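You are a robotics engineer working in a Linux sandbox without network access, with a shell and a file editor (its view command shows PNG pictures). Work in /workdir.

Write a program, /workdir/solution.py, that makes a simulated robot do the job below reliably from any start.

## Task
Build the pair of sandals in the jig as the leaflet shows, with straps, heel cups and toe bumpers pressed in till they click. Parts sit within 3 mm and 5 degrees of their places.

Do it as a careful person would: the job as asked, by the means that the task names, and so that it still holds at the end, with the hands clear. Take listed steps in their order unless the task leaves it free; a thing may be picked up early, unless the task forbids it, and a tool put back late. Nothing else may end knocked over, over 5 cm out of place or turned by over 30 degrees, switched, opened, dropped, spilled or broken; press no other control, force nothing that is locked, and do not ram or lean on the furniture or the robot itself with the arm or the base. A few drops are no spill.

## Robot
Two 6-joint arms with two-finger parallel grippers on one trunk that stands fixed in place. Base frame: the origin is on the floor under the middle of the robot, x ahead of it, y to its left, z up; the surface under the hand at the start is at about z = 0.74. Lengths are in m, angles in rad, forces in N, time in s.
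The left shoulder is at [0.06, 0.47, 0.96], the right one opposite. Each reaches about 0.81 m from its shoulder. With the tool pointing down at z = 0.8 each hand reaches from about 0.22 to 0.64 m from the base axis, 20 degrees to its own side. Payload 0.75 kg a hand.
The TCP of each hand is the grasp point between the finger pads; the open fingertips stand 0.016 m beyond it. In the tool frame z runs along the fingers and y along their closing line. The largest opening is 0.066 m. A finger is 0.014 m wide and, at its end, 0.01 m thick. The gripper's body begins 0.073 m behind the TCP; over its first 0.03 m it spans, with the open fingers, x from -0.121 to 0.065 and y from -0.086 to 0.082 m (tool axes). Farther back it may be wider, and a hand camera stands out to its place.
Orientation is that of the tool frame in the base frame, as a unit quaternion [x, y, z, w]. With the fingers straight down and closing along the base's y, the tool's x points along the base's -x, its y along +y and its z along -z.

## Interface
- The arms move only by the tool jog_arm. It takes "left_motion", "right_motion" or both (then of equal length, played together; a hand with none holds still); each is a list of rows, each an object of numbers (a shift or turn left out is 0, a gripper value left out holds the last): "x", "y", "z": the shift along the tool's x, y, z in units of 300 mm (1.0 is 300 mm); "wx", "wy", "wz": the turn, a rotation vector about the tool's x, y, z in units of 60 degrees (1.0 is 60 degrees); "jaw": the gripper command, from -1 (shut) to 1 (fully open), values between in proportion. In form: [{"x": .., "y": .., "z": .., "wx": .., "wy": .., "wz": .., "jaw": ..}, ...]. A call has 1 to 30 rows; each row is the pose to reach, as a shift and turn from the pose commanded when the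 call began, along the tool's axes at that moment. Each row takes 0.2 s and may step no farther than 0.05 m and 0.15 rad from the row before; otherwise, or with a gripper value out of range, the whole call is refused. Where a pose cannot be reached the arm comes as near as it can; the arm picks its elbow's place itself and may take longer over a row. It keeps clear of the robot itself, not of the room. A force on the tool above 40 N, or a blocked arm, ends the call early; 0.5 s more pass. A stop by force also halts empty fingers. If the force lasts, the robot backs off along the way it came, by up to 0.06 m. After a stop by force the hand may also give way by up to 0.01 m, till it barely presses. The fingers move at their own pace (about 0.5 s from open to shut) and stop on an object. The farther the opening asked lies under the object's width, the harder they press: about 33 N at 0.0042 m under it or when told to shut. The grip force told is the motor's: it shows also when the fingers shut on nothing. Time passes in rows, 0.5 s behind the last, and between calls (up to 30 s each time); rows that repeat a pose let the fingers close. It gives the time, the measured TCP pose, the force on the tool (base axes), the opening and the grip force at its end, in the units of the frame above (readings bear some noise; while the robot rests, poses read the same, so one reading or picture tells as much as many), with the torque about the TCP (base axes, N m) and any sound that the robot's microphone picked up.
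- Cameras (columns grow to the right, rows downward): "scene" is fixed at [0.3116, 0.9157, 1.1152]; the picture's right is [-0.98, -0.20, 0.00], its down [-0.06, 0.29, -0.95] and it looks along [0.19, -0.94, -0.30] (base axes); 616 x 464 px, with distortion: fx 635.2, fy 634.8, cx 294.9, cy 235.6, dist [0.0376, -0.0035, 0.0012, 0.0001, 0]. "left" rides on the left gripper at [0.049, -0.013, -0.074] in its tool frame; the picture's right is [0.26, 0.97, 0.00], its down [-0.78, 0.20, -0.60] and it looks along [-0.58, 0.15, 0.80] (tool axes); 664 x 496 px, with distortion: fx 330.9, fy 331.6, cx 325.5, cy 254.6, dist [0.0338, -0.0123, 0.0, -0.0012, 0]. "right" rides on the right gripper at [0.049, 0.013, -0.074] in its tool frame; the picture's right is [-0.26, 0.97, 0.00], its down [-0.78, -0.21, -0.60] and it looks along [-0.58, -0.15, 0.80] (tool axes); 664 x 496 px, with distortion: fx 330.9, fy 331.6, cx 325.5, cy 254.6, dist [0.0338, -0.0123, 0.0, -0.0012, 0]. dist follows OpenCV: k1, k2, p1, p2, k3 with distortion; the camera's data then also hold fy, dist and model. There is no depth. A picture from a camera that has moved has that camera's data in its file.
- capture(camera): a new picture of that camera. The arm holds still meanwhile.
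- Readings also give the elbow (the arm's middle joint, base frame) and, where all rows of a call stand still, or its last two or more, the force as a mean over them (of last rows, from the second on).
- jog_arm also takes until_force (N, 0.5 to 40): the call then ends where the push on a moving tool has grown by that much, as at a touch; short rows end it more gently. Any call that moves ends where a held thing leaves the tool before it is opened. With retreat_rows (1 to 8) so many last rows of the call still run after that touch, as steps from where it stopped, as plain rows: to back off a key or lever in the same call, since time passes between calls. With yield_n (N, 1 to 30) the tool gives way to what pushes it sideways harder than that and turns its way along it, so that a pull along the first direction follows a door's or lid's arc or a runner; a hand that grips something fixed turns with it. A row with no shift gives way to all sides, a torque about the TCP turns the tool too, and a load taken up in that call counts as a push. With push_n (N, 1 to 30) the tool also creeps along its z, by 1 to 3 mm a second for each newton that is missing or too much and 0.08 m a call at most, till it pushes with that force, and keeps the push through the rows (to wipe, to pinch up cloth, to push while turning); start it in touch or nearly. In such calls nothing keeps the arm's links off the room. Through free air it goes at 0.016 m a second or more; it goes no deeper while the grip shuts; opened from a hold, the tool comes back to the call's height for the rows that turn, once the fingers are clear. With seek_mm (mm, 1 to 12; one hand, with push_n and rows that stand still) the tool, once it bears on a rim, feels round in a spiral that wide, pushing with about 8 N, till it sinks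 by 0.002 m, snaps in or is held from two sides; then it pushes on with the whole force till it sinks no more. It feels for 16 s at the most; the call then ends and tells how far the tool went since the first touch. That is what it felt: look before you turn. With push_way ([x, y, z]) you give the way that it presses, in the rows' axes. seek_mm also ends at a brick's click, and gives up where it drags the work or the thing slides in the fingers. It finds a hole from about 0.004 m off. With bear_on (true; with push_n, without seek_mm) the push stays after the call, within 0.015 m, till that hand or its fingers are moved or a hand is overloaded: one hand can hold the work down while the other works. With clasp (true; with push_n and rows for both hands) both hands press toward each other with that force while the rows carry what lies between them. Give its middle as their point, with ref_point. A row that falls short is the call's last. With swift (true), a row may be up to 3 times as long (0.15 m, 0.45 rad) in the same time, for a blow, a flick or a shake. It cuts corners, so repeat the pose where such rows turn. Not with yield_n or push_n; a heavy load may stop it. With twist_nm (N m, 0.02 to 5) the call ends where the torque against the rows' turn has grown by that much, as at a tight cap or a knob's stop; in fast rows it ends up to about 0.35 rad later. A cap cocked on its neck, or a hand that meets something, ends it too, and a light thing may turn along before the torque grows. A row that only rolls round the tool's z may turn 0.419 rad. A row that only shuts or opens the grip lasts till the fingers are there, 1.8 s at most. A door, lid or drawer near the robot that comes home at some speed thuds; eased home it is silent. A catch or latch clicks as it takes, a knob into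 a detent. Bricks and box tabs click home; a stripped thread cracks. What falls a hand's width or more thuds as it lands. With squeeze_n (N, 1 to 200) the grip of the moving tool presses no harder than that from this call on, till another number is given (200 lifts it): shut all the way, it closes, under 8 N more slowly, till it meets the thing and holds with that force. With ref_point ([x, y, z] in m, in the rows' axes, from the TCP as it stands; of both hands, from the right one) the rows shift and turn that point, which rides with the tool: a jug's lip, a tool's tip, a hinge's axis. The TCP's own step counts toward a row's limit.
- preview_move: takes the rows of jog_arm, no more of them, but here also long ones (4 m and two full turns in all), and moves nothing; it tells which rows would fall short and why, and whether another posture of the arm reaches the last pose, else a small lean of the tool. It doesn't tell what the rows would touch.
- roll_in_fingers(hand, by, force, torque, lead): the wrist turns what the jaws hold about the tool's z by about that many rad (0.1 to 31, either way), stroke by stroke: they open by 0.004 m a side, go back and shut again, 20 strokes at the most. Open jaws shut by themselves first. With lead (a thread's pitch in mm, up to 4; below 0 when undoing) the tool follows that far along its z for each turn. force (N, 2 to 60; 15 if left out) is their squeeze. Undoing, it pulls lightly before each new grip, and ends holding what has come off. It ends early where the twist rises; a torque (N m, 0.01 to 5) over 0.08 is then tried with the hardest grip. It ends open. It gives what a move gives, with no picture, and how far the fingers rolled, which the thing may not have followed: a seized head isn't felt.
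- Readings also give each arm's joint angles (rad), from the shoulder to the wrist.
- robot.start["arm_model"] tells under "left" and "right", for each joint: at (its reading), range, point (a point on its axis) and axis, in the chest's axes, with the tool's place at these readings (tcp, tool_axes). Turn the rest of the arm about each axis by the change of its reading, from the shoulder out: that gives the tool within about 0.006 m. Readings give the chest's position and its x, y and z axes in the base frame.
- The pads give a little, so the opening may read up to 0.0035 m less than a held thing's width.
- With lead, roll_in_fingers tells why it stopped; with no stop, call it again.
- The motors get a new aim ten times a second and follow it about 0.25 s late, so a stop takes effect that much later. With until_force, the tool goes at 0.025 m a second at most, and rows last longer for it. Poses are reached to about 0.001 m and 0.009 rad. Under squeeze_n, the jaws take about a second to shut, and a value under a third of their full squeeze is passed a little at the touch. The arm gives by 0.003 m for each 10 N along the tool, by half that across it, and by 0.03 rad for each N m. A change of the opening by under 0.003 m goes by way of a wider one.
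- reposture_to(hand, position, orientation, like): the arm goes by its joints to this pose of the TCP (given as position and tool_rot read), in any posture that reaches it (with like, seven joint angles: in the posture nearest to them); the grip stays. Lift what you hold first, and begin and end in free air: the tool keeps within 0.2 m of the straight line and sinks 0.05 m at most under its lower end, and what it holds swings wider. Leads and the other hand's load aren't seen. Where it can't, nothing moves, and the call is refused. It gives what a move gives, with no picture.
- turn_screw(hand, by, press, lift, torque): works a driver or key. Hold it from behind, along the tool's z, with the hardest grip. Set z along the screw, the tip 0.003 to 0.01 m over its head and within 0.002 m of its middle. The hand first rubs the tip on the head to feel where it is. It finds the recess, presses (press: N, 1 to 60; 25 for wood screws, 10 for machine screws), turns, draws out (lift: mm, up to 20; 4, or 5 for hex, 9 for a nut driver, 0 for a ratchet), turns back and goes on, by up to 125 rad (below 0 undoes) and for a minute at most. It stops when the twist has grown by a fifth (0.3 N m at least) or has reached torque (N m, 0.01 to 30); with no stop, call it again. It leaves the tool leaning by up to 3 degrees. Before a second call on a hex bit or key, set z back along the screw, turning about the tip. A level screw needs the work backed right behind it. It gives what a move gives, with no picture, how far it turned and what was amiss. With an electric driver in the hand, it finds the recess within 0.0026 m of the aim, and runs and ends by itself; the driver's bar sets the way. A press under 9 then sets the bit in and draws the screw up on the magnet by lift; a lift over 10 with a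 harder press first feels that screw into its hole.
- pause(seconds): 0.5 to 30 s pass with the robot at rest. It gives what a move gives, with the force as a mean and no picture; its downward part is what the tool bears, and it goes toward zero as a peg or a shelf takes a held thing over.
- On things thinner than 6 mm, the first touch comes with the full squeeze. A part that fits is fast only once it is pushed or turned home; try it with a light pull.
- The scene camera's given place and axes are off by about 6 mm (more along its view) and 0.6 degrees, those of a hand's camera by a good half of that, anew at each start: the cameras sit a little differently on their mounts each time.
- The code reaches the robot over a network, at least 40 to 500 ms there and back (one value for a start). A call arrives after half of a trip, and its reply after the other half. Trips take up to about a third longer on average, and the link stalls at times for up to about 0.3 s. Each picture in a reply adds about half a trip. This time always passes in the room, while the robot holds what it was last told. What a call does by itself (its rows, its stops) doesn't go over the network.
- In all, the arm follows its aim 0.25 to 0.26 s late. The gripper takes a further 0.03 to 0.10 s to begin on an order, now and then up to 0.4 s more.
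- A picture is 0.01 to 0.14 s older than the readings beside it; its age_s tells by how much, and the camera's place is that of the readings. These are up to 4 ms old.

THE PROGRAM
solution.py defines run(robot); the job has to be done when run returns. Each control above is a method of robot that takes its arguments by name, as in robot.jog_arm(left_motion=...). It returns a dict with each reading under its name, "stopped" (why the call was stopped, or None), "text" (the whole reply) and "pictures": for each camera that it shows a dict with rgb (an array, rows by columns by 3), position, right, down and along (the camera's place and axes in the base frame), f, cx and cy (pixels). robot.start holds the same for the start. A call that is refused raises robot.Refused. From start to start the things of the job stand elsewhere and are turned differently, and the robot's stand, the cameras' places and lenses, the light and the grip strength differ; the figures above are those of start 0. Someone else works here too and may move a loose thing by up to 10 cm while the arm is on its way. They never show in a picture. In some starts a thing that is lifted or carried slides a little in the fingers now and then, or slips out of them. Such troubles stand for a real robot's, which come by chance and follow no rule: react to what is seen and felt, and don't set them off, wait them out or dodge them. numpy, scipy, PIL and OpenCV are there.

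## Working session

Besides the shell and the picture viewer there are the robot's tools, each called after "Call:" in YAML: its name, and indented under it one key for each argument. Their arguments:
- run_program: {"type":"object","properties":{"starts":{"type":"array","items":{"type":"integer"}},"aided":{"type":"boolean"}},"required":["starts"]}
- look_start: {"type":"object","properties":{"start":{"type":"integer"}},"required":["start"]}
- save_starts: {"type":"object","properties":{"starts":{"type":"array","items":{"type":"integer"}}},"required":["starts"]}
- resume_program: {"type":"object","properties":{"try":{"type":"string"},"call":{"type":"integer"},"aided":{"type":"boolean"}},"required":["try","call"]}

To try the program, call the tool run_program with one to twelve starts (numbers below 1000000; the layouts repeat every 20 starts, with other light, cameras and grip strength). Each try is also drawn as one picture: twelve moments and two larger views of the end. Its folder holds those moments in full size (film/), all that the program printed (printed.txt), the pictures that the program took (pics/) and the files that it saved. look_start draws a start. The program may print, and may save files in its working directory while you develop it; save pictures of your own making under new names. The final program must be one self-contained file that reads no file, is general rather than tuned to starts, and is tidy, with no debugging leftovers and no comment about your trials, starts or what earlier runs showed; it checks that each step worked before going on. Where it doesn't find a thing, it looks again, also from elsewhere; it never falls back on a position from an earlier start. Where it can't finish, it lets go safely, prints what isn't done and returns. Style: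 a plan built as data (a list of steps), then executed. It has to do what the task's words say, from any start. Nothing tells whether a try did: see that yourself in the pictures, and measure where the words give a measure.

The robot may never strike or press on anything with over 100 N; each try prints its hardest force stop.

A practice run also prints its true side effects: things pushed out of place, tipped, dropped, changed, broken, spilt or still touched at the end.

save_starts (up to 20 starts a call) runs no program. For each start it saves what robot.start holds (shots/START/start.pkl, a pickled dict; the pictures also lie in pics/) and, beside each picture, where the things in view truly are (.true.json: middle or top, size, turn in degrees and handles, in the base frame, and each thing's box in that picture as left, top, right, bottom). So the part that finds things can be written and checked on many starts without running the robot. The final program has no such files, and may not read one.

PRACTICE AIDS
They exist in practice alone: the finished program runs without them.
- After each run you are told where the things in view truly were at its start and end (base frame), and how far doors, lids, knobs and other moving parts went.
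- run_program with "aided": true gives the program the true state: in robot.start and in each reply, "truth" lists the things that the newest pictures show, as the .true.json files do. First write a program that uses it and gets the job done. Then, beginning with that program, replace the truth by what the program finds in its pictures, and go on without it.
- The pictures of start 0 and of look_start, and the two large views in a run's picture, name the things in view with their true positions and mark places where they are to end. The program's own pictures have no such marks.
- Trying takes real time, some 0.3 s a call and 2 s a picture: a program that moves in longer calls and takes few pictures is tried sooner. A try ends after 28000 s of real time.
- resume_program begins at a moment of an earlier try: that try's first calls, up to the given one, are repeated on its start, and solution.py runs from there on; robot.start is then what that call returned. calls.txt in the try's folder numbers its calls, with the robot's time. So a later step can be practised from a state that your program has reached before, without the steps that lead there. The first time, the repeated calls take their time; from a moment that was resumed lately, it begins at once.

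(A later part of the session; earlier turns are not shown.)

```bash
cd /workdir; cat src/f_world.py
```

```text
# ---------------------------------------------------------------- what is known of the bench

Fit = namedtuple("Fit", "view information pull quality count")
BENCH = (0.24, 0.66, -0.62, 0.52)


def spread(shift, turn):
    """A covariance from standard deviations in mm and degrees."""
    return np.diag(np.r_[np.array(shift) * MM, np.array(turn) * DEG] ** 2)


def lever(arm):
    """Takes a nudge about one point to the same nudge about a point that lies at arm from it."""
    out = np.eye(6)
    out[:3, 3:] = -np.cross(np.eye(3), arm)
    return out


def turned(axes):
    return np.kron(np.eye(2), axes)


NOTHING = np.zeros((6, 6))
FIT_ERROR = spread([0.12, 0.12, 0.25], [0.12, 0.12, 0.08])
FOUND = spread([8, 8, 0.05], [0.02, 0.02, 8])
LOOSE = spread([1, 1, 0], [0, 0, 1])
HELD = spread([0.15, 0.05, 0.15], [0.15, 0.4, 0.15])
SLID = spread([3.5, 0.4, 3.5], [1.5, 8, 1.5])
SEATED = spread([0.3, 0.3, 0.1], [0.1, 0.1, 0.4])
GOOD = 0.45


def coarse_search(picture, contour, view, covariance, random):
    """The likeliest placing of a contour among those that the covariance allows, by the colours alone."""
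    contour = Contour(*(column[::len(contour.pixel) // 110 + 1] for column in contour))
    arms = contour.point @ view[:3, :3].T
    weight = np.linalg.inv(covariance)
    mean, scatter = np.zeros(6), covariance * 1.7
    for _ in range(7):
        deltas = np.vstack([mean, random.multivariate_normal(mean, scatter, 240, method="eigh")])
        turns = Rotation.from_rotvec(deltas[:, 3:]).as_matrix()
        pixels = picture.project(arms @ turns.transpose(0, 2, 1) + (view[:3, 3] + deltas[:, :3])[:, None])
        width = np.sqrt(np.mean(np.sum((pixels - pixels[0]) * contour.across, 2) ** 2))
        blur = next(b for b in (2, 4, 8, 14) if width < 3 * b or b == 14)
        scores = picture.agreement(contour, pixels, blur) / len(arms) - 0.002 * np.sum(deltas @ weight * deltas, 1)
        best = deltas[np.argsort(-scores)[:20]]
        mean, scatter = best[:10].mean(0), np.cov(best.T) * 1.2 + scatter * 0.1
        if width < 2.5:
            break
    return nudged(view, mean)


def edge_slopes(picture, contour, view):
    """How far each contour point moves along its normal (px) for a nudge of the view."""
    arms = contour.point @ view[:3, :3].T
    along = np.einsum("ni,nij->nj", contour.across, picture.slopes(arms + view[:3, 3]))
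    return np.c_[along, np.cross(arms, along)]


def fit_edges(picture, outline, expected, covariance, view):
    """Draws a view onto the picture's edges. outline(view) gives the contour."""
    weight = np.linalg.inv(covariance)
    for reach in (7, 4, 3):
        contour = outline(view)
        if len(contour.pixel) < 10:
            return None
        offsets, clarity = picture.find_edges(contour, reach)
        slopes, start, step = edge_slopes(picture, contour, view), difference(view, expected), np.zeros(6)
        for scale in (reach / 2, reach / 3, reach / 4):
            misses = offsets - slopes @ step
            weights = clarity / (contour.doubt ** 2 + 0.3) / (1 + (misses / np.hypot(scale, contour.doubt / 2)) ** 2) ** 2
            information = slopes.T @ (slopes * weights[:, None]) / 3
            pull = slopes.T @ (weights * offsets) / 3 + information @ start
            step = np.linalg.solve(information + weight, pull) - start
        view = nudged(expected, start + step)
    hits = np.minimum(2 * clarity, 1) * np.exp(-0.5 * (offsets - slopes @ step) ** 2 / (0.6 + contour.doubt ** 2))
    return Fit(view, information, pull, float(hits.mean()), float(hits.sum()))


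def calibrate_mount(hand, pictures):
    """Places the hand's camera by the edges of the open fingers."""
    covariance = spread([3, 3, 4], [0.25] * 3)
    views = []
    for picture in pictures:
        def outline(view):
            points, ways = [], []
            for side in (1, -1):
                front, back, outer, inner = finger_points(hand.gap, side)[:4]
                for a, b, shares in ((outer, front, (0.5, 0.97, 14)), (front, back, (0.25, 0.75, 5)), (back, inner, (0.04, 0.6, 14))):
                    points.append(a + np.linspace(*shares)[:, None] * (b - a))
                    ways.append(np.tile((a - b) * side * 0.01, (shares[2], 1)))
            points = np.vstack(points)
            pixels = picture.project(apply(view, points))
            across = unit(picture.project(apply(view, points + np.vstack(ways))) - pixels)[:, ::-1] * [1, -1]
            count = len(points)
            return Contour(points, pixels, across, np.full(count, "black", object), np.zeros(count, bool), np.full(count, 0.3))

        expected = inverse(MOUNTS[hand.name])
        picture.unmask()
        start = coarse_search(picture, outline(expected), expected, covariance, np.random.default_rng(0))
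        fit = fit_edges(picture, outline, expected, covariance, start)
        views.append((fit.quality, difference(fit.view, expected)))
    best = max(quality for quality, _ in views)
    if best > 0.6:
        hand.mount = inverse(nudged(expected, np.mean([delta for quality, delta in views if quality > 0.9 * best], 0)))
    return best > 0.6


class World:
    """A Kalman filter over the arms' trims and the poses of all things, fed by the hands' pictures."""

    def __init__(self, robot):
        self.robot = robot
        self.hands = {1: Hand(robot, "left"), -1: Hand(robot, "right")}
        self.jig, self.rack = Body("jig", 0, jig_prisms()), Body("rack", 0, rack_prisms())
        self.parts = {(kind, side): Body(kind, side, part_prisms(kind, side)) for kind in COLOURS for side in (1, -1)}
        self.bodies = [self.jig, self.rack, *self.parts.values()]
        size = 0
        for thing in (*self.hands.values(), *self.bodies):
            length = len(TRIM_DOUBT) if isinstance(thing, Hand) else 6
            thing.slot, size = slice(size, size + length), size + length
        self.covariance = np.zeros((size, size))
        for hand in self.hands.values():
            self.covariance[hand.slot, hand.slot] = np.diag(TRIM_DOUBT ** 2)
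        self.random = np.random.default_rng(0)

    def place(self, thing):
        """The pose of a body or of a hand's tool in the base frame."""
        if thing is None:
            return np.eye(4)
        return thing.tool if isinstance(thing, Hand) else self.place(thing.parent) @ thing.pose

    def put(self, body, parent, relative, covariance):
        body.parent, body.pose = parent, relative
        self.covariance[body.slot], self.covariance[:, body.slot] = 0, 0
        self.loosen(body, covariance)

    def hand_over(self, body, parent, covariance):
        self.put(body, parent, inverse(self.place(parent)) @ self.place(body), covariance)

    def loosen(self, body, covariance):
        self.covariance[body.slot, body.slot] += covariance

    def known(self):
        return [body for body in self.bodies if body.pose is not None]

    def slopes(self, hand, body):
        """How the body's pose in the camera's frame changes with the state."""
        out = np.zeros((6, len(self.covariance)))
        origin, thing = self.place(body)[:3, 3], body
        while isinstance(thing, Body):
            out[:, thing.slot] = lever(origin - self.place(thing)[:3, 3]) @ turned(self.place(thing.parent)[:3, :3])
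            thing = thing.parent
        for arm, sign in ((thing, 1), (hand, -1)):
            if arm is not None:
                tool, slopes = arm.true_pose(arm.angles)
                out[:, arm.slot] += sign * lever(origin - tool[:3, 3]) @ slopes
        return turned(hand.camera[:3, :3].T) @ out

    def update(self, slopes, information, pull):
        shared = self.covariance @ slopes.T
        gain = shared @ np.linalg.inv(np.eye(len(pull)) + information @ slopes @ shared)
        change = gain @ pull
        self.covariance -= gain @ information @ shared.T
        self.covariance = (self.covariance + self.covariance.T) / 2
        for hand in self.hands.values():
            hand.trim += change[hand.slot]
        for body in self.known():
            body.pose = nudged(body.pose, change[body.slot])

    def fit(self, picture, hand, body, extra):
        """Fits a body, allowing for an extra covariance of its pose. None where too little of it is in view."""
        back = inverse(hand.camera)
        views = {other: back @ self.place(other) for other in self.known()}
        expected, slopes = views[body], self.slopes(hand, body)

        def outline(view):
            moved = view @ inverse(expected)
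            along = [body] + [other for other in views if body.parent is None or other.parent is body]
            return picture.contour(body, list(views), {**views, **{other: moved @ views[other] for other in along}})

        contour = outline(expected)
        if len(contour.pixel) < 14:
            return None
        usual = slopes @ self.covariance @ slopes.T + FIT_ERROR
        wide = usual + slopes[:, body.slot] @ extra @ slopes[:, body.slot].T
        moves = edge_slopes(picture, contour, expected)
        starts = []
        if np.percentile(np.sum(moves @ usual * moves, 1), 90) < 5 ** 2:
            starts.append(expected)
        if np.percentile(np.sum(moves @ wide * moves, 1), 90) > 2.5 ** 2:
            starts.append(coarse_search(picture, contour, expected, wide, self.random))
        fits = [fit for fit in (fit_edges(picture, outline, expected, wide, start) for start in starts) if fit]
        return max(fits, key=lambda fit: fit.quality, default=None)

    def accept(self, hand, body, fit, extra):
        """Feeds a fit to the filter; the extra covariance is spent if the body has evidently moved."""
        damping = np.linalg.inv(np.eye(6) + fit.information @ FIT_ERROR)
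        information, pull, slopes = damping @ fit.information, damping @ fit.pull, self.slopes(hand, body)

        def evidence(covariance):
            spreading = np.eye(6) + information @ covariance
            return pull @ covariance @ np.linalg.solve(spreading, pull) - np.linalg.slogdet(spreading)[1]

        usual = slopes @ self.covariance @ slopes.T
        if evidence(usual + slopes[:, body.slot] @ extra @ slopes[:, body.slot].T) > evidence(usual) + 8:
            self.loosen(body, extra)
        self.update(slopes, information, pull)

    def track(self, picture, hand, body, extra=NOTHING):
        fit = self.fit(picture, hand, body, extra)
        body.quality = fit.quality if fit else None
        if fit and fit.quality > GOOD and fit.count > 12:
            self.accept(hand, body, fit, extra)
            picture.seen.add(body)
        return body in picture.seen

    def snap(self, hand):
        shot = self.robot.capture(camera=hand.name)["pictures"][hand.name]
        if hand.gains is None:
            hand.gains = white_balance(shot["rgb"])
        picture = Picture(shot, hand.gains)
        picture.mask_fingers(hand.mount, hand.gap)
        moved = 1 if hand.looked_from is None else norm(difference(hand.tool, hand.looked_from) * [1, 1, 1, 0.2, 0.2, 0.2])
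        kept, hand.looked_from = 0.75 * np.exp(-moved / 0.1), hand.tool
        rows = np.arange(len(self.covariance))[hand.slot][WANDER]
        hand.trim[WANDER] *= kept
        self.covariance[rows] *= kept
        self.covariance[:, rows] *= kept
        self.covariance[rows, rows] += (1 - kept ** 2) * TRIM_DOUBT[WANDER] ** 2
        return picture

    def look(self, hand, subject=None, extra=FOUND, distance=0.2):
        """Takes a picture and fits the things near the tool; the subject may be off by an extra covariance."""
        picture = self.snap(hand)
        tip = hand.tool[:3, 3]
        for body in self.known():
            place = self.place(body)
            near = norm(np.clip(apply(inverse(place), tip), *body.box) - apply(inverse(place), tip)) < distance
            if body.parent is None and body.side:
                self.loosen(body, LOOSE)
            if near and body is not subject and not isinstance(body.parent, Hand):
                self.track(picture, hand, body)
        if subject is not None and subject.pose is not None:
            self.track(picture, hand, subject, extra)
        if hand.load is not None:
            self.loosen(hand.load, HELD)
            self.track(picture, hand, hand.load, SLID)
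        return picture

    def occupied(self, points, but=()):
        """Which points lie inside a known thing."""
        out = np.zeros(points.shape[:-1], bool)
        for body in self.known():
            if body not in but:
                out |= body.holds(apply(inverse(self.place(body)), points))
        return out

    def candidates(self, picture, hand, body, area, turns):
        """Poses on the bench at which the body's top view matches the colours best."""
        cell, prism = np.clip(body.radius / 30, 2 * MM, 4 * MM), body.prisms[0]
        xs, ys = np.meshgrid(np.arange(*area[:2], cell), np.arange(*area[2:], cell))
        points = np.dstack([xs, ys, np.full(xs.shape, TABLE + 0.8 * prism.high * MM)])
        free = ~self.occupied(points, [other for other in self.known() if other not in picture.seen])
        points = apply(inverse(hand.camera), points)
        pixels = picture.project(points)
        like = np.float32(sample(picture.likeness(prism.colour) * picture.clear, pixels) * (points[..., 2] > 0.03) * free)
        offsets = np.arange(-int(body.radius / cell) - 5, int(body.radius / cell) + 6) * cell
        spots = np.dstack([*np.meshgrid(offsets, offsets), np.full((len(offsets),) * 2, prism.high * MM / 2)])
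        found = []
        for turn in turns:
            inside = np.float32(prism.depth(spots @ rz(turn) / MM) > 0)
            ring = cv2.dilate(inside, np.ones((7, 7))) - inside
            scores = cv2.filter2D(like, -1, inside / inside.sum() - 0.8 * ring / ring.sum(), borderType=cv2.BORDER_CONSTANT)
            for _ in range(2):
                at = np.unravel_index(np.argmax(scores), scores.shape)
                found.append((scores[at], xs[at], ys[at], turn))
                scores[np.hypot(xs - xs[at], ys - ys[at]) < 0.03] = 0
        chosen = []
        for score, x, y, turn in sorted(found, reverse=True):
            new = all(np.hypot(x - c[0, 3], y - c[1, 3]) > 0.015 or np.cos(turn - yaw_of(c)) < 0 for c in chosen)
            if new and score > max(0.1, 0.6 * max(found)[0]):
                chosen.append(pose([x, y, TABLE], rz(turn)))
        return chosen[:4]

    def search(self, picture, hand, body, area):
        """Seeks a thing anywhere in an area (x from, x to, y from, y to) of the picture."""
        half, step = {"jig": (30, 10), "heel cushion": (0, 1), "shank": (90, 15), "ball cushion": (90, 20)}.get(body.kind, (180, 12))
        twin, doubt = self.parts.get((body.kind, -body.side)), FOUND * (25 if body is self.jig else 1)
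        trials = []
        for guess in self.candidates(picture, hand, body, area, np.arange(-half, half + 1, step) * DEG):
            if twin is None or twin.pose is None or norm(self.place(twin)[:3, 3] - guess[:3, 3]) > 0.025:
                self.put(body, None, guess, doubt)
                fit = self.fit(picture, hand, body, NOTHING)
                if fit and fit.quality > 0.7 and fit.count > (100 if body.radius > 0.05 else 20):
                    trials.append((fit.quality, fit, guess))
        if not trials:
            body.pose = None
            return False
        _, fit, guess = max(trials, key=lambda trial: trial[0])
        self.put(body, None, guess, doubt)
        self.accept(hand, body, fit, NOTHING)
        body.quality = fit.quality
        picture.seen.add(body)
        return True
```

```bash
cd /workdir; cat src/g_job.py; cat dev.py mk.py build.py; cat params.json
```

```text
# ---------------------------------------------------------------- the job

Step = namedtuple("Step", "kind side hand")
PLAN = [Step("outsole", 1, 1), Step("outsole", -1, -1),
        Step("shank", -1, -1), Step("shank", 1, 1),
        Step("heel cushion", 1, 1), Step("ball cushion", 1, 1), Step("heel cushion", -1, -1), Step("ball cushion", -1, -1),
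        Step("footbed", -1, -1), Step("footbed", 1, 1),
        Step("heel cup", 1, -1), Step("heel cup", -1, -1), Step("toe bumper", -1, -1), Step("toe bumper", 1, 1),
        Step("toe strap", 1, 1), Step("middle strap", 1, 1), Step("instep strap", 1, 1),
        Step("toe strap", -1, -1), Step("middle strap", -1, -1), Step("instep strap", -1, -1)]

Hold = namedtuple("Hold", "contact width turn")
HOLDS = {"outsole": [Hold((-26, 0, 7.5), 52, 0)],
         "footbed": [Hold((-26, 0, 7.5), 52, 0)],
         "shank": [Hold((0, 0, 11), 10, 0), Hold((0, 0, 11), 48, 90)],
         "heel cushion": [Hold((0, 0, 14), 22, turn) for turn in range(0, 180, 15)],
         "ball cushion": [Hold((0, 0, 14), 22, 0), Hold((0, 0, 14), 32, 90)],
         "heel cup": [Hold((7.5, 0, 22), 47, 0)],
         "toe bumper": [Hold((-5.5, 0, 10), 44, 0)],
         "instep strap": [Hold((0, 0, 14), 48, 0)],
         "middle strap": [Hold((0, 0, 9), 60, 0)],
         "toe strap": [Hold((0, 0, 8), 60, 0)]}
ENTRY = {"outsole": 7, "footbed": 12, **dict.fromkeys(INSERTS, 8), **dict.fromkeys(SOCKETS, PEG)}
PAD = np.array([3.0, 0, 12]) * MM
EASY_REACH = 0.592
Grasp = namedtuple("Grasp", "tool width twist")


class Trouble(Exception):
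    pass


def finger_cloud(opening, margin):
    """Points in and around the lower ends of both fingers, in the tool frame."""
    back, across, out, side = (v.ravel() for v in np.meshgrid(np.linspace(0, 0.04, 14), np.linspace(0, 1, 6), np.linspace(0, 1, 4), (1, -1)))
    x = -0.001 - 0.36 * back - margin + across * (0.01 + 0.55 * back + 2 * margin)
    return np.c_[x, side * (opening / 2 + out * (0.46 * back + margin)), 0.016 - back]


class Builder:
    def __init__(self, robot):
        self.world = World(robot)
        self.hands = self.world.hands

    def lookout(self, hand, x=0.35, y=0.27, z=1.0):
        return pose([x, hand.side * y - 0.05, z], attitude(0, 0))

    def area(self, side):
        return BENCH[:2] + ((-0.05, BENCH[3]) if side > 0 else (BENCH[2], -0.05))

    def survey(self):
        world = self.world
        for hand in self.hands.values():
            hand.settle(self.lookout(hand, 0.33, 0.19), 0.035)
            picture = world.snap(hand)
            if not calibrate_mount(hand, [picture]):
                raise Trouble("fingers not seen")
            picture.mask_fingers(hand.mount, hand.gap)
            if world.jig.pose is None:
                if not world.search(picture, hand, world.jig, BENCH):
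                    raise Trouble("jig not seen")
                world.put(world.rack, None, world.jig.pose @ pose([0.18, 0, 0]), spread([15, 15, 0.05], [0.02, 0.02, 2]))
                for (kind, side), part in world.parts.items():
                    if kind in SOCKETS:
                        world.put(part, world.rack, rack_place(kind, side), SEATED)
            else:
                world.track(picture, hand, world.jig)
            for body in [world.rack] + [p for p in world.known() if p.parent is world.rack and p.side == hand.side]:
                world.track(picture, hand, body)
            loose = [p for (kind, side), p in world.parts.items() if side == hand.side and kind not in SOCKETS]
            for x, y in ((0.36, 0.36), (0.42, 0.36), (0.30, 0.30)):
                for part in loose:
                    if part.pose is None:
                        world.search(picture, hand, part, self.area(hand.side))
                if all(part.pose is not None for part in loose) and x != 0.36:
                    break
                hand.move(self.lookout(hand, x, y))
                picture = world.look(hand, distance=0.6)
            self.note("survey", hand.name, [(str(p), p.quality, p.pose is not None and np.round(p.pose[:2, 3], 4)) for p in loose])

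    def note(self, *words):
        pass

    def base_of(self, part):
        """What a part is fitted into."""
        if part.kind == "outsole":
            return self.world.jig
        return self.world.parts["footbed" if part.kind in SOCKETS else "outsole", part.side]

    def goal(self, part, twist=0.0):
        return self.world.place(self.base_of(part)) @ seat(part.kind, part.side) @ pose(axes=rz(twist))

    def choose_grasp(self, hand, part):
        """The most upright hold that the arm reaches both where the part is and where it goes, with room for the fingers."""
        world, options = self.world, []
        start = world.place(part)
        twists = {"heel cushion": range(0, 360, 15), "ball cushion": (0, 180), "shank": (0, 180)}.get(part.kind, (0,))
        for hold in HOLDS[part.kind]:
            for flip in (0, 180) if part.kind in INSERTS else (-12, 0, 12) if part.kind == "heel cup" else (0,):
                for tilt in range(10, 60, 3):
                    tool = pose(np.array(hold.contact) * MM, attitude((hold.turn + flip) * DEG, tilt * DEG)) @ pose(-PAD)
                    if part.kind == "heel cup":
                        tool = pose(np.array(hold.contact) * MM, rz(0) @ attitude(flip * DEG, tilt * DEG)) @ pose(-PAD)
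                    heading = np.arctan2((start @ tool)[1, 2], (start @ tool)[0, 2])
                    twist = min(twists, key=lambda t: -np.cos(yaw_of(self.goal(part, t * DEG)) + (hold.turn + flip + 15 * hand.side) * DEG)) * DEG
                    stretch = max(norm(hand.wrist(hand.reading_for(p @ tool))) for p in (start, self.goal(part, twist)))
                    if stretch < EASY_REACH or tilt > 55:
                        blocked = sum(world.occupied(apply(start @ tool, finger_cloud(hold.width * MM + 0.012, m)), [part]).any() for m in (0, 0.002, 0.005))
                        cost = tilt + 40 * blocked + 25 * (1 - np.cos(heading + 0.3 * hand.side)) + 3000 * max(0, stretch - EASY_REACH)
                        cost += 15 * (hold.turn == 90 and part.kind != "heel cushion") + abs(flip) * (part.kind == "heel cup")
                        options.append((cost, Grasp(tool, hold.width * MM, twist), tilt, flip, hold.turn))
                        break
        best = min(options, key=lambda option: option[0])
        self.note("grasp", str(part), best[0], best[2:], best[1].twist)
        return best[1]

    def skyline(self, a, b, radius, but):
        """The top of the tallest thing within radius of the way from a to b."""
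        top, way = TABLE, np.linspace(a, b, 30)
        for body in self.world.known():
            if body not in but:
                place = self.world.place(body)
                local = apply(inverse(place), np.c_[way[:, :2], np.full(len(way), place[2, 3])])
                if np.linalg.norm((np.clip(local, *body.box) - local)[:, :2], axis=1).min() < radius:
                    top = max(top, apply(place, list(itertools.product(*body.box.T)))[:, 2].max())
        return top

    def travel(self, hand, target):
        """Goes up, over everything on the way, and stops above the target."""
        tool, load = hand.tool, hand.load
        hang, radius = 0.022, 0.055
        if load is not None:
            corners = apply(self.world.place(load), list(itertools.product(*load.box.T))) - tool[:3, 3]
            hang, radius = max(hang, -corners[:, 2].min()), max(radius, np.linalg.norm(corners[:, :2], axis=1).max() + 0.01)
        height = self.skyline(tool[:3, 3], target[:3, 3], radius, [load]) + hang + 0.014
        if tool[2, 3] < height - 0.005:
            hand.move(shifted(tool, UP * (height - tool[2, 3])))
        return hand.move(shifted(target, UP * max(0, height - target[2, 3])))

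    def park(self, hand):
        if hand.side * (hand.tool[1, 3] + 0.05) < 0.25:
            self.travel(hand, pose([0.38, hand.side * 0.3 - 0.05, 0.92], attitude(0, 10 * DEG)))

    def reach(self, hand, target, tolerance=1.2 * MM, tries=3):
        for _ in range(tries):
            hand.settle(target)
            miss = difference(hand.tool, target)
            self.note("reach", np.round(miss[:3] / MM, 1), np.round(miss[3:] / DEG, 1))
            if norm(miss[:3]) < tolerance:
                return True
        return False

    def pick(self, hand, part):
        world = self.world
        grasp = self.choose_grasp(hand, part)
        hand.opening = OPEN
        lift = UP * max(0.03, part.box[1, 2] - grasp.tool[2, 3] + 0.032)
        self.travel(hand, shifted(world.place(part) @ grasp.tool, lift))
        hand.opening = min(OPEN, grasp.width + 0.016)
        hand.settle(shifted(world.place(part) @ grasp.tool, lift))
        if part not in world.look(hand, part, FOUND if part.parent is None else SEATED).seen:
            raise Trouble(f"{part} not seen")
        self.reach(hand, world.place(part) @ grasp.tool, 1.5 * MM)
        hand.set_fingers(0)
        self.note("gap", hand.gap, grasp.width)
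        if part.parent is None:
            middle = inverse(hand.tool) @ world.place(part)
            part.pose = shifted(part.pose, -hand.tool[:3, 1] * apply(middle, apply(grasp.tool, PAD))[1])
        world.look(hand, part, spread([2, 2, 0], [0, 0, 4]) if part.parent is None else SEATED)
        world.hand_over(part, hand, HELD * 4)
        hand.load = part
        self.note("held", np.round(difference(inverse(part.pose), grasp.tool) / np.repeat([MM, DEG], 3), 1))
        if part.kind in SOCKETS:
            way = hand.line(hand.command_for(shifted(hand.tool, UP * 0.025)), 0.004)
            hand.send(hand.shaken(way, [1.2] * len(way)))
        return grasp

    def miss(self, part, grasp):
        """How far the part is from its seat: mm and degrees."""
        return difference(self.world.place(part), self.goal(part, grasp.twist)) / np.repeat([MM, DEG], 3)

    def tool_for(self, part, grasp, height):
        return shifted(self.goal(part, grasp.twist), UP * height * MM) @ inverse(part.pose)

    def sink(self, hand, part, grasp, height, push, shake=1.3):
        way = hand.line(hand.command_for(self.tool_for(part, grasp, height), push), 0.002, 3)
        hand.send(hand.shaken(way + way[-1:] * 4, [shake] * len(way) + [shake, shake * .7, shake * .35, 0]))
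        self.note("sink", height, push, np.round(self.miss(part, grasp), 1), hand.force, hand.reply["stopped"], [line for line in hand.reply["text"].split("\n") if "click" in line or "sound" in line])
        return self.miss(part, grasp)[2]

    def fit_in(self, hand, part, grasp):
        world, entry = self.world, ENTRY[part.kind]
        hover = entry + (7 if part.radius > 0.05 else 5)
        self.travel(hand, self.tool_for(part, grasp, hover + 8))
        world.look(hand)
        for attempt in range(4):
            for _ in range(4):
                hand.settle(self.tool_for(part, grasp, hover))
                picture = world.look(hand)
                miss = self.miss(part, grasp)
                self.note("hover", np.round(miss, 1), part.quality, [(str(b), round(b.quality, 2)) for b in picture.seen])
                if norm(miss[:2]) < 0.9 and abs(miss[5]) * DEG * part.radius < 1.0 * MM:
                    break
            if self.sink(hand, part, grasp, entry - 5, 0) < entry - 3:
                break
            world.look(hand)
            self.note("blocked", np.round(self.miss(part, grasp), 1))
        self.sink(hand, part, grasp, 0, 3)
        if part.kind in SOCKETS:
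            for push in (8, 14, 20, 26):
                self.sink(hand, part, grasp, 0, push, 0.8)
                if "click" in hand.reply["text"]:
                    break
            hand.send(hand.line(hand.command_for(hand.tool)))
        world.look(hand)
        self.note("in", np.round(self.miss(part, grasp), 1))
        hand.set_fingers(grasp.width + 0.016)
        hand.load = None
        world.hand_over(part, self.base_of(part), spread([1, 1, 2], [1.5, 1.5, 1]))
        hand.opening = min(OPEN, grasp.width + 0.016)
        hand.move(shifted(hand.tool, UP * max(0.03, part.box[1, 2] + 0.01)))
        world.look(hand, part, spread([2, 2, 3], [2, 2, 2]))
        self.note("placed", str(part), np.round(self.miss(part, grasp), 1), part.quality)

    def do(self, step):
        hand, part = self.hands[step.hand], self.world.parts[step.kind, step.side]
        self.park(self.hands[-step.hand])
        self.fit_in(hand, part, self.pick(hand, part))


def run(robot):
    builder = Builder(robot)
    builder.survey()
    for step in PLAN:
        builder.do(step)
    for hand in builder.hands.values():
        builder.park(hand)


# ================= development harness (not part of the final program)
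import pickle as _pk, time as _tm, sys as _sys, os as _os, traceback as _tb


class _Rec:
    def __init__(self, robot):
        self._r, self.start, self.Refused, self.n, self.t, self.pics = robot, robot.start, robot.Refused, 0, 0, 0
        self.f = open("rec.pkl", "wb")
        self._dump("start", {}, robot.start)

    def _dump(self, name, kw, r):
        r = dict(r)
        if r.get("pictures"):
            r["pictures"] = {c: dict(p, rgb=cv2.imencode(".png", p["rgb"], [cv2.IMWRITE_PNG_COMPRESSION, 1])[1]) for c, p in r["pictures"].items()}
        _pk.dump((name, kw, r), self.f); self.f.flush()

    def __getattr__(self, name):
        def call(**kw):
            r = getattr(self._r, name)(**kw)
            self.n += 1; self.t = r.get("time", self.t); self.pics += name == "capture"
            self.last = r
            self._dump(name, kw, r)
            return r
        return call


def _note(self, *words):
    r = self.world.robot
    print(f"[{r.n} p{r.pics} {r.t:.0f}s]", *words, flush=True)


Builder.note = _note
_run = run


def run(robot):
    np.set_printoptions(suppress=True, linewidth=200)
    cv2.setNumThreads(1)
    t = _tm.time()
    _run(_Rec(robot))
    print("real", round(_tm.time() - t), "cpu", round(_tm.process_time()))
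import build,sys
src=build.source()
if 'final' not in sys.argv: src='import os\nfor _k in("OMP_NUM_THREADS","OPENBLAS_NUM_THREADS"): os.environ[_k]="1"\n'+src+open('/workdir/dev.py').read()
open('/workdir/solution.py','w').write(src); compile(src,'solution.py','exec'); print(len(src.split('\n')),'lines')
import glob,sys,types
sys.path.insert(0,'/workdir')
import params
def source(upto='z',P=None,nd=2):
    return params.fill(''.join(open(f).read() for f in sorted(glob.glob('/workdir/src/*.py')) if f.split('/')[-1][0]<=upto),P or params.P,nd)
def load(upto='z',P=None):
    m=types.ModuleType('S'); src=source(upto,P,6); open('/workdir/tmp/_S.py','w').write(src); exec(compile(src,'/workdir/tmp/_S.py','exec'),m.__dict__); return m
{"sole": [[-100.8840860475977, -0.12158734729561219], [-97.96576131371778, 10.719324175699068], [-90.61113349144472, 18.903852270853044], [-79.81839993384081, 23.545680354283686], [-66.00313726121173, 25.538676592350214], [-50.02230758197201, 25.661897726459426], [-34.942428538440446, 25.506313647237125], [-19.921090436234234, 26.84843685169085], [-4.814911833234285, 29.281542397365005], [8.118289578196132, 31.80492834824059], [19.994299196563496, 33.00017770212558], [34.94894033705866, 32.04766109556793], [50.00404188852094, 30.168077017998534], [64.9700812636985, 25.49573728054918], [79.82034320938506, 18.847687613208763], [91.70911684796347, 10.57016727661361], [99.13669688084632, 0.5819920367585126], [102.17400133874624, -9.102712437039624], [99.0420037273198, -20.242241681639584], [90.34510754171554, -29.05188323203878], [78.12726335412383, -33.96593048869053], [62.93792868380558, -36.71248737781682], [47.95389829242293, -37.79021286332025], [33.087929928955276, -36.59926977882181], [18.141934509125548, -34.636776213120385], [5.047810093809483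, -30.54841439493183], [-9.93167054952078, -28.084656105448108], [-27.976693498238905, -26.22261956068781], [-46.84965256558623, -24.93224588455377], [-64.93614340062275, -26.023279519229344], [-79.73920477855893, -23.990083101013422], [-90.56369911481718, -19.481001976601032], [-97.91629552616521, -11.173641205638571]], "heel": [-64.1564159155239, -0.20797674253060291], "shank": [-15.204369846246445, -0.0010335874494229857], "ball": [36.796010799686336, -2.58931845873107], "ballr": 10.319775574123838, "cuph": [[-83.2, 17.4], [-83.2, -18.0], [-92.7, -0.3]], "bumh": [[84.4, 9.5], [84.4, -23.7], [93.3, -7.1]], "insh": [[-13.2, 21.0], [-13.2, -21.0]], "midh": [[18.8, 26.2], [18.8, -28.0]], "toeh": [[50.8, 23.1], [50.8, -31.0]], "hole": 6.350737640691622, "tread": 4.0, "solebev": 0.01, "bedbev": 0.09557801081096144, "nest": [-0.9235907626122555, 62.240328496376215], "plate": [243.91172177048054, 235.9090104865739, 5.364324007565106], "plater": 8.12467705775228, "ribgap": 0.8942118498864036, "ribw": 9.072857044713272, "ribh": 7.074908594558574, "ribbev": 1.7476888071759513, "ribends": [-59.40405777200667, 53.02871227479278], "rack": [840.7012044435513, 39.35215136097961, 22.789951746909583], "rackr": 4.0, "rackbev": 0.6, "slots": [43.091864676348116, 126.18181688178676, 209.2385934930596, 292.31133974337695, 375.6515977712581], "cupx": -1.249898228369729, "bumx": -0.38271946672162915, "peg": 17.529344471280336, "pegd": 5.595997585969995, "pegbev": 1.4172023948796404, "cup": [[7.883250868102567, 19.740538274261585], [-0.6937463047893815, 13.105403448439079], [-4.221082069332453, 6.511290509144581], [-5.127704120017951, 0]], "cupw": 5.960062367528985, "cuptop": 33.59508214395128, "cupbev": 1.9745199973490957, "bum": [[-5.529562791168233, 18.41422822502895], [1.3175064381288437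, 13.474678984840713], [5.120543390019718, 7.435317239541394], [6.584460428239337, 0]], "bumw": 5.848001788730983, "bumtop": 17.78096891428645, "bumbev": 1.2, "ins": [[21.560903238953667, 0.0], [20.94116081254448, 14.570990144567377], [19.229090210185703, 27.652367246594665], [14.149640778680975, 39.17520992344383], [8.24278134549065, 43.544557358087694], [0.0, 44.41944305023953]], "mid": [[27.65577059873685, 0], [26.85622764243809, 12.521881703150022], [24.190216772504748, 22.926904766383892], [18.854258181357114, 30.059853270781385], [9.541835951661417, 34.099689438770795], [0, 34.80736589169652]], "toe": [[27.81903829480002, 0], [26.79362684585451, 9.860800441726873], [24.850069607561018, 15.955961601907198], [18.358045369245264, 22.416732574155933], [11.161649237167651, 24.773667688326277], [0, 25.481551952592422]], "strapw": [6.614795421660084, 4.787403526698979], "strapbev": 1.1333591104811829, "cushbev": 1.3468711106485465, "shankbev": 1.266716216184134, "shankr": 1.0, "finger": [[8.9, 0.47, 16.5], [-1.0, 0.02, 15.3], [19.2, 25.2, -37], [-26.1, 6.9, -55], [24, 5, -48], [24, 75, -48]], "clear": 0.8239734572483017}
```

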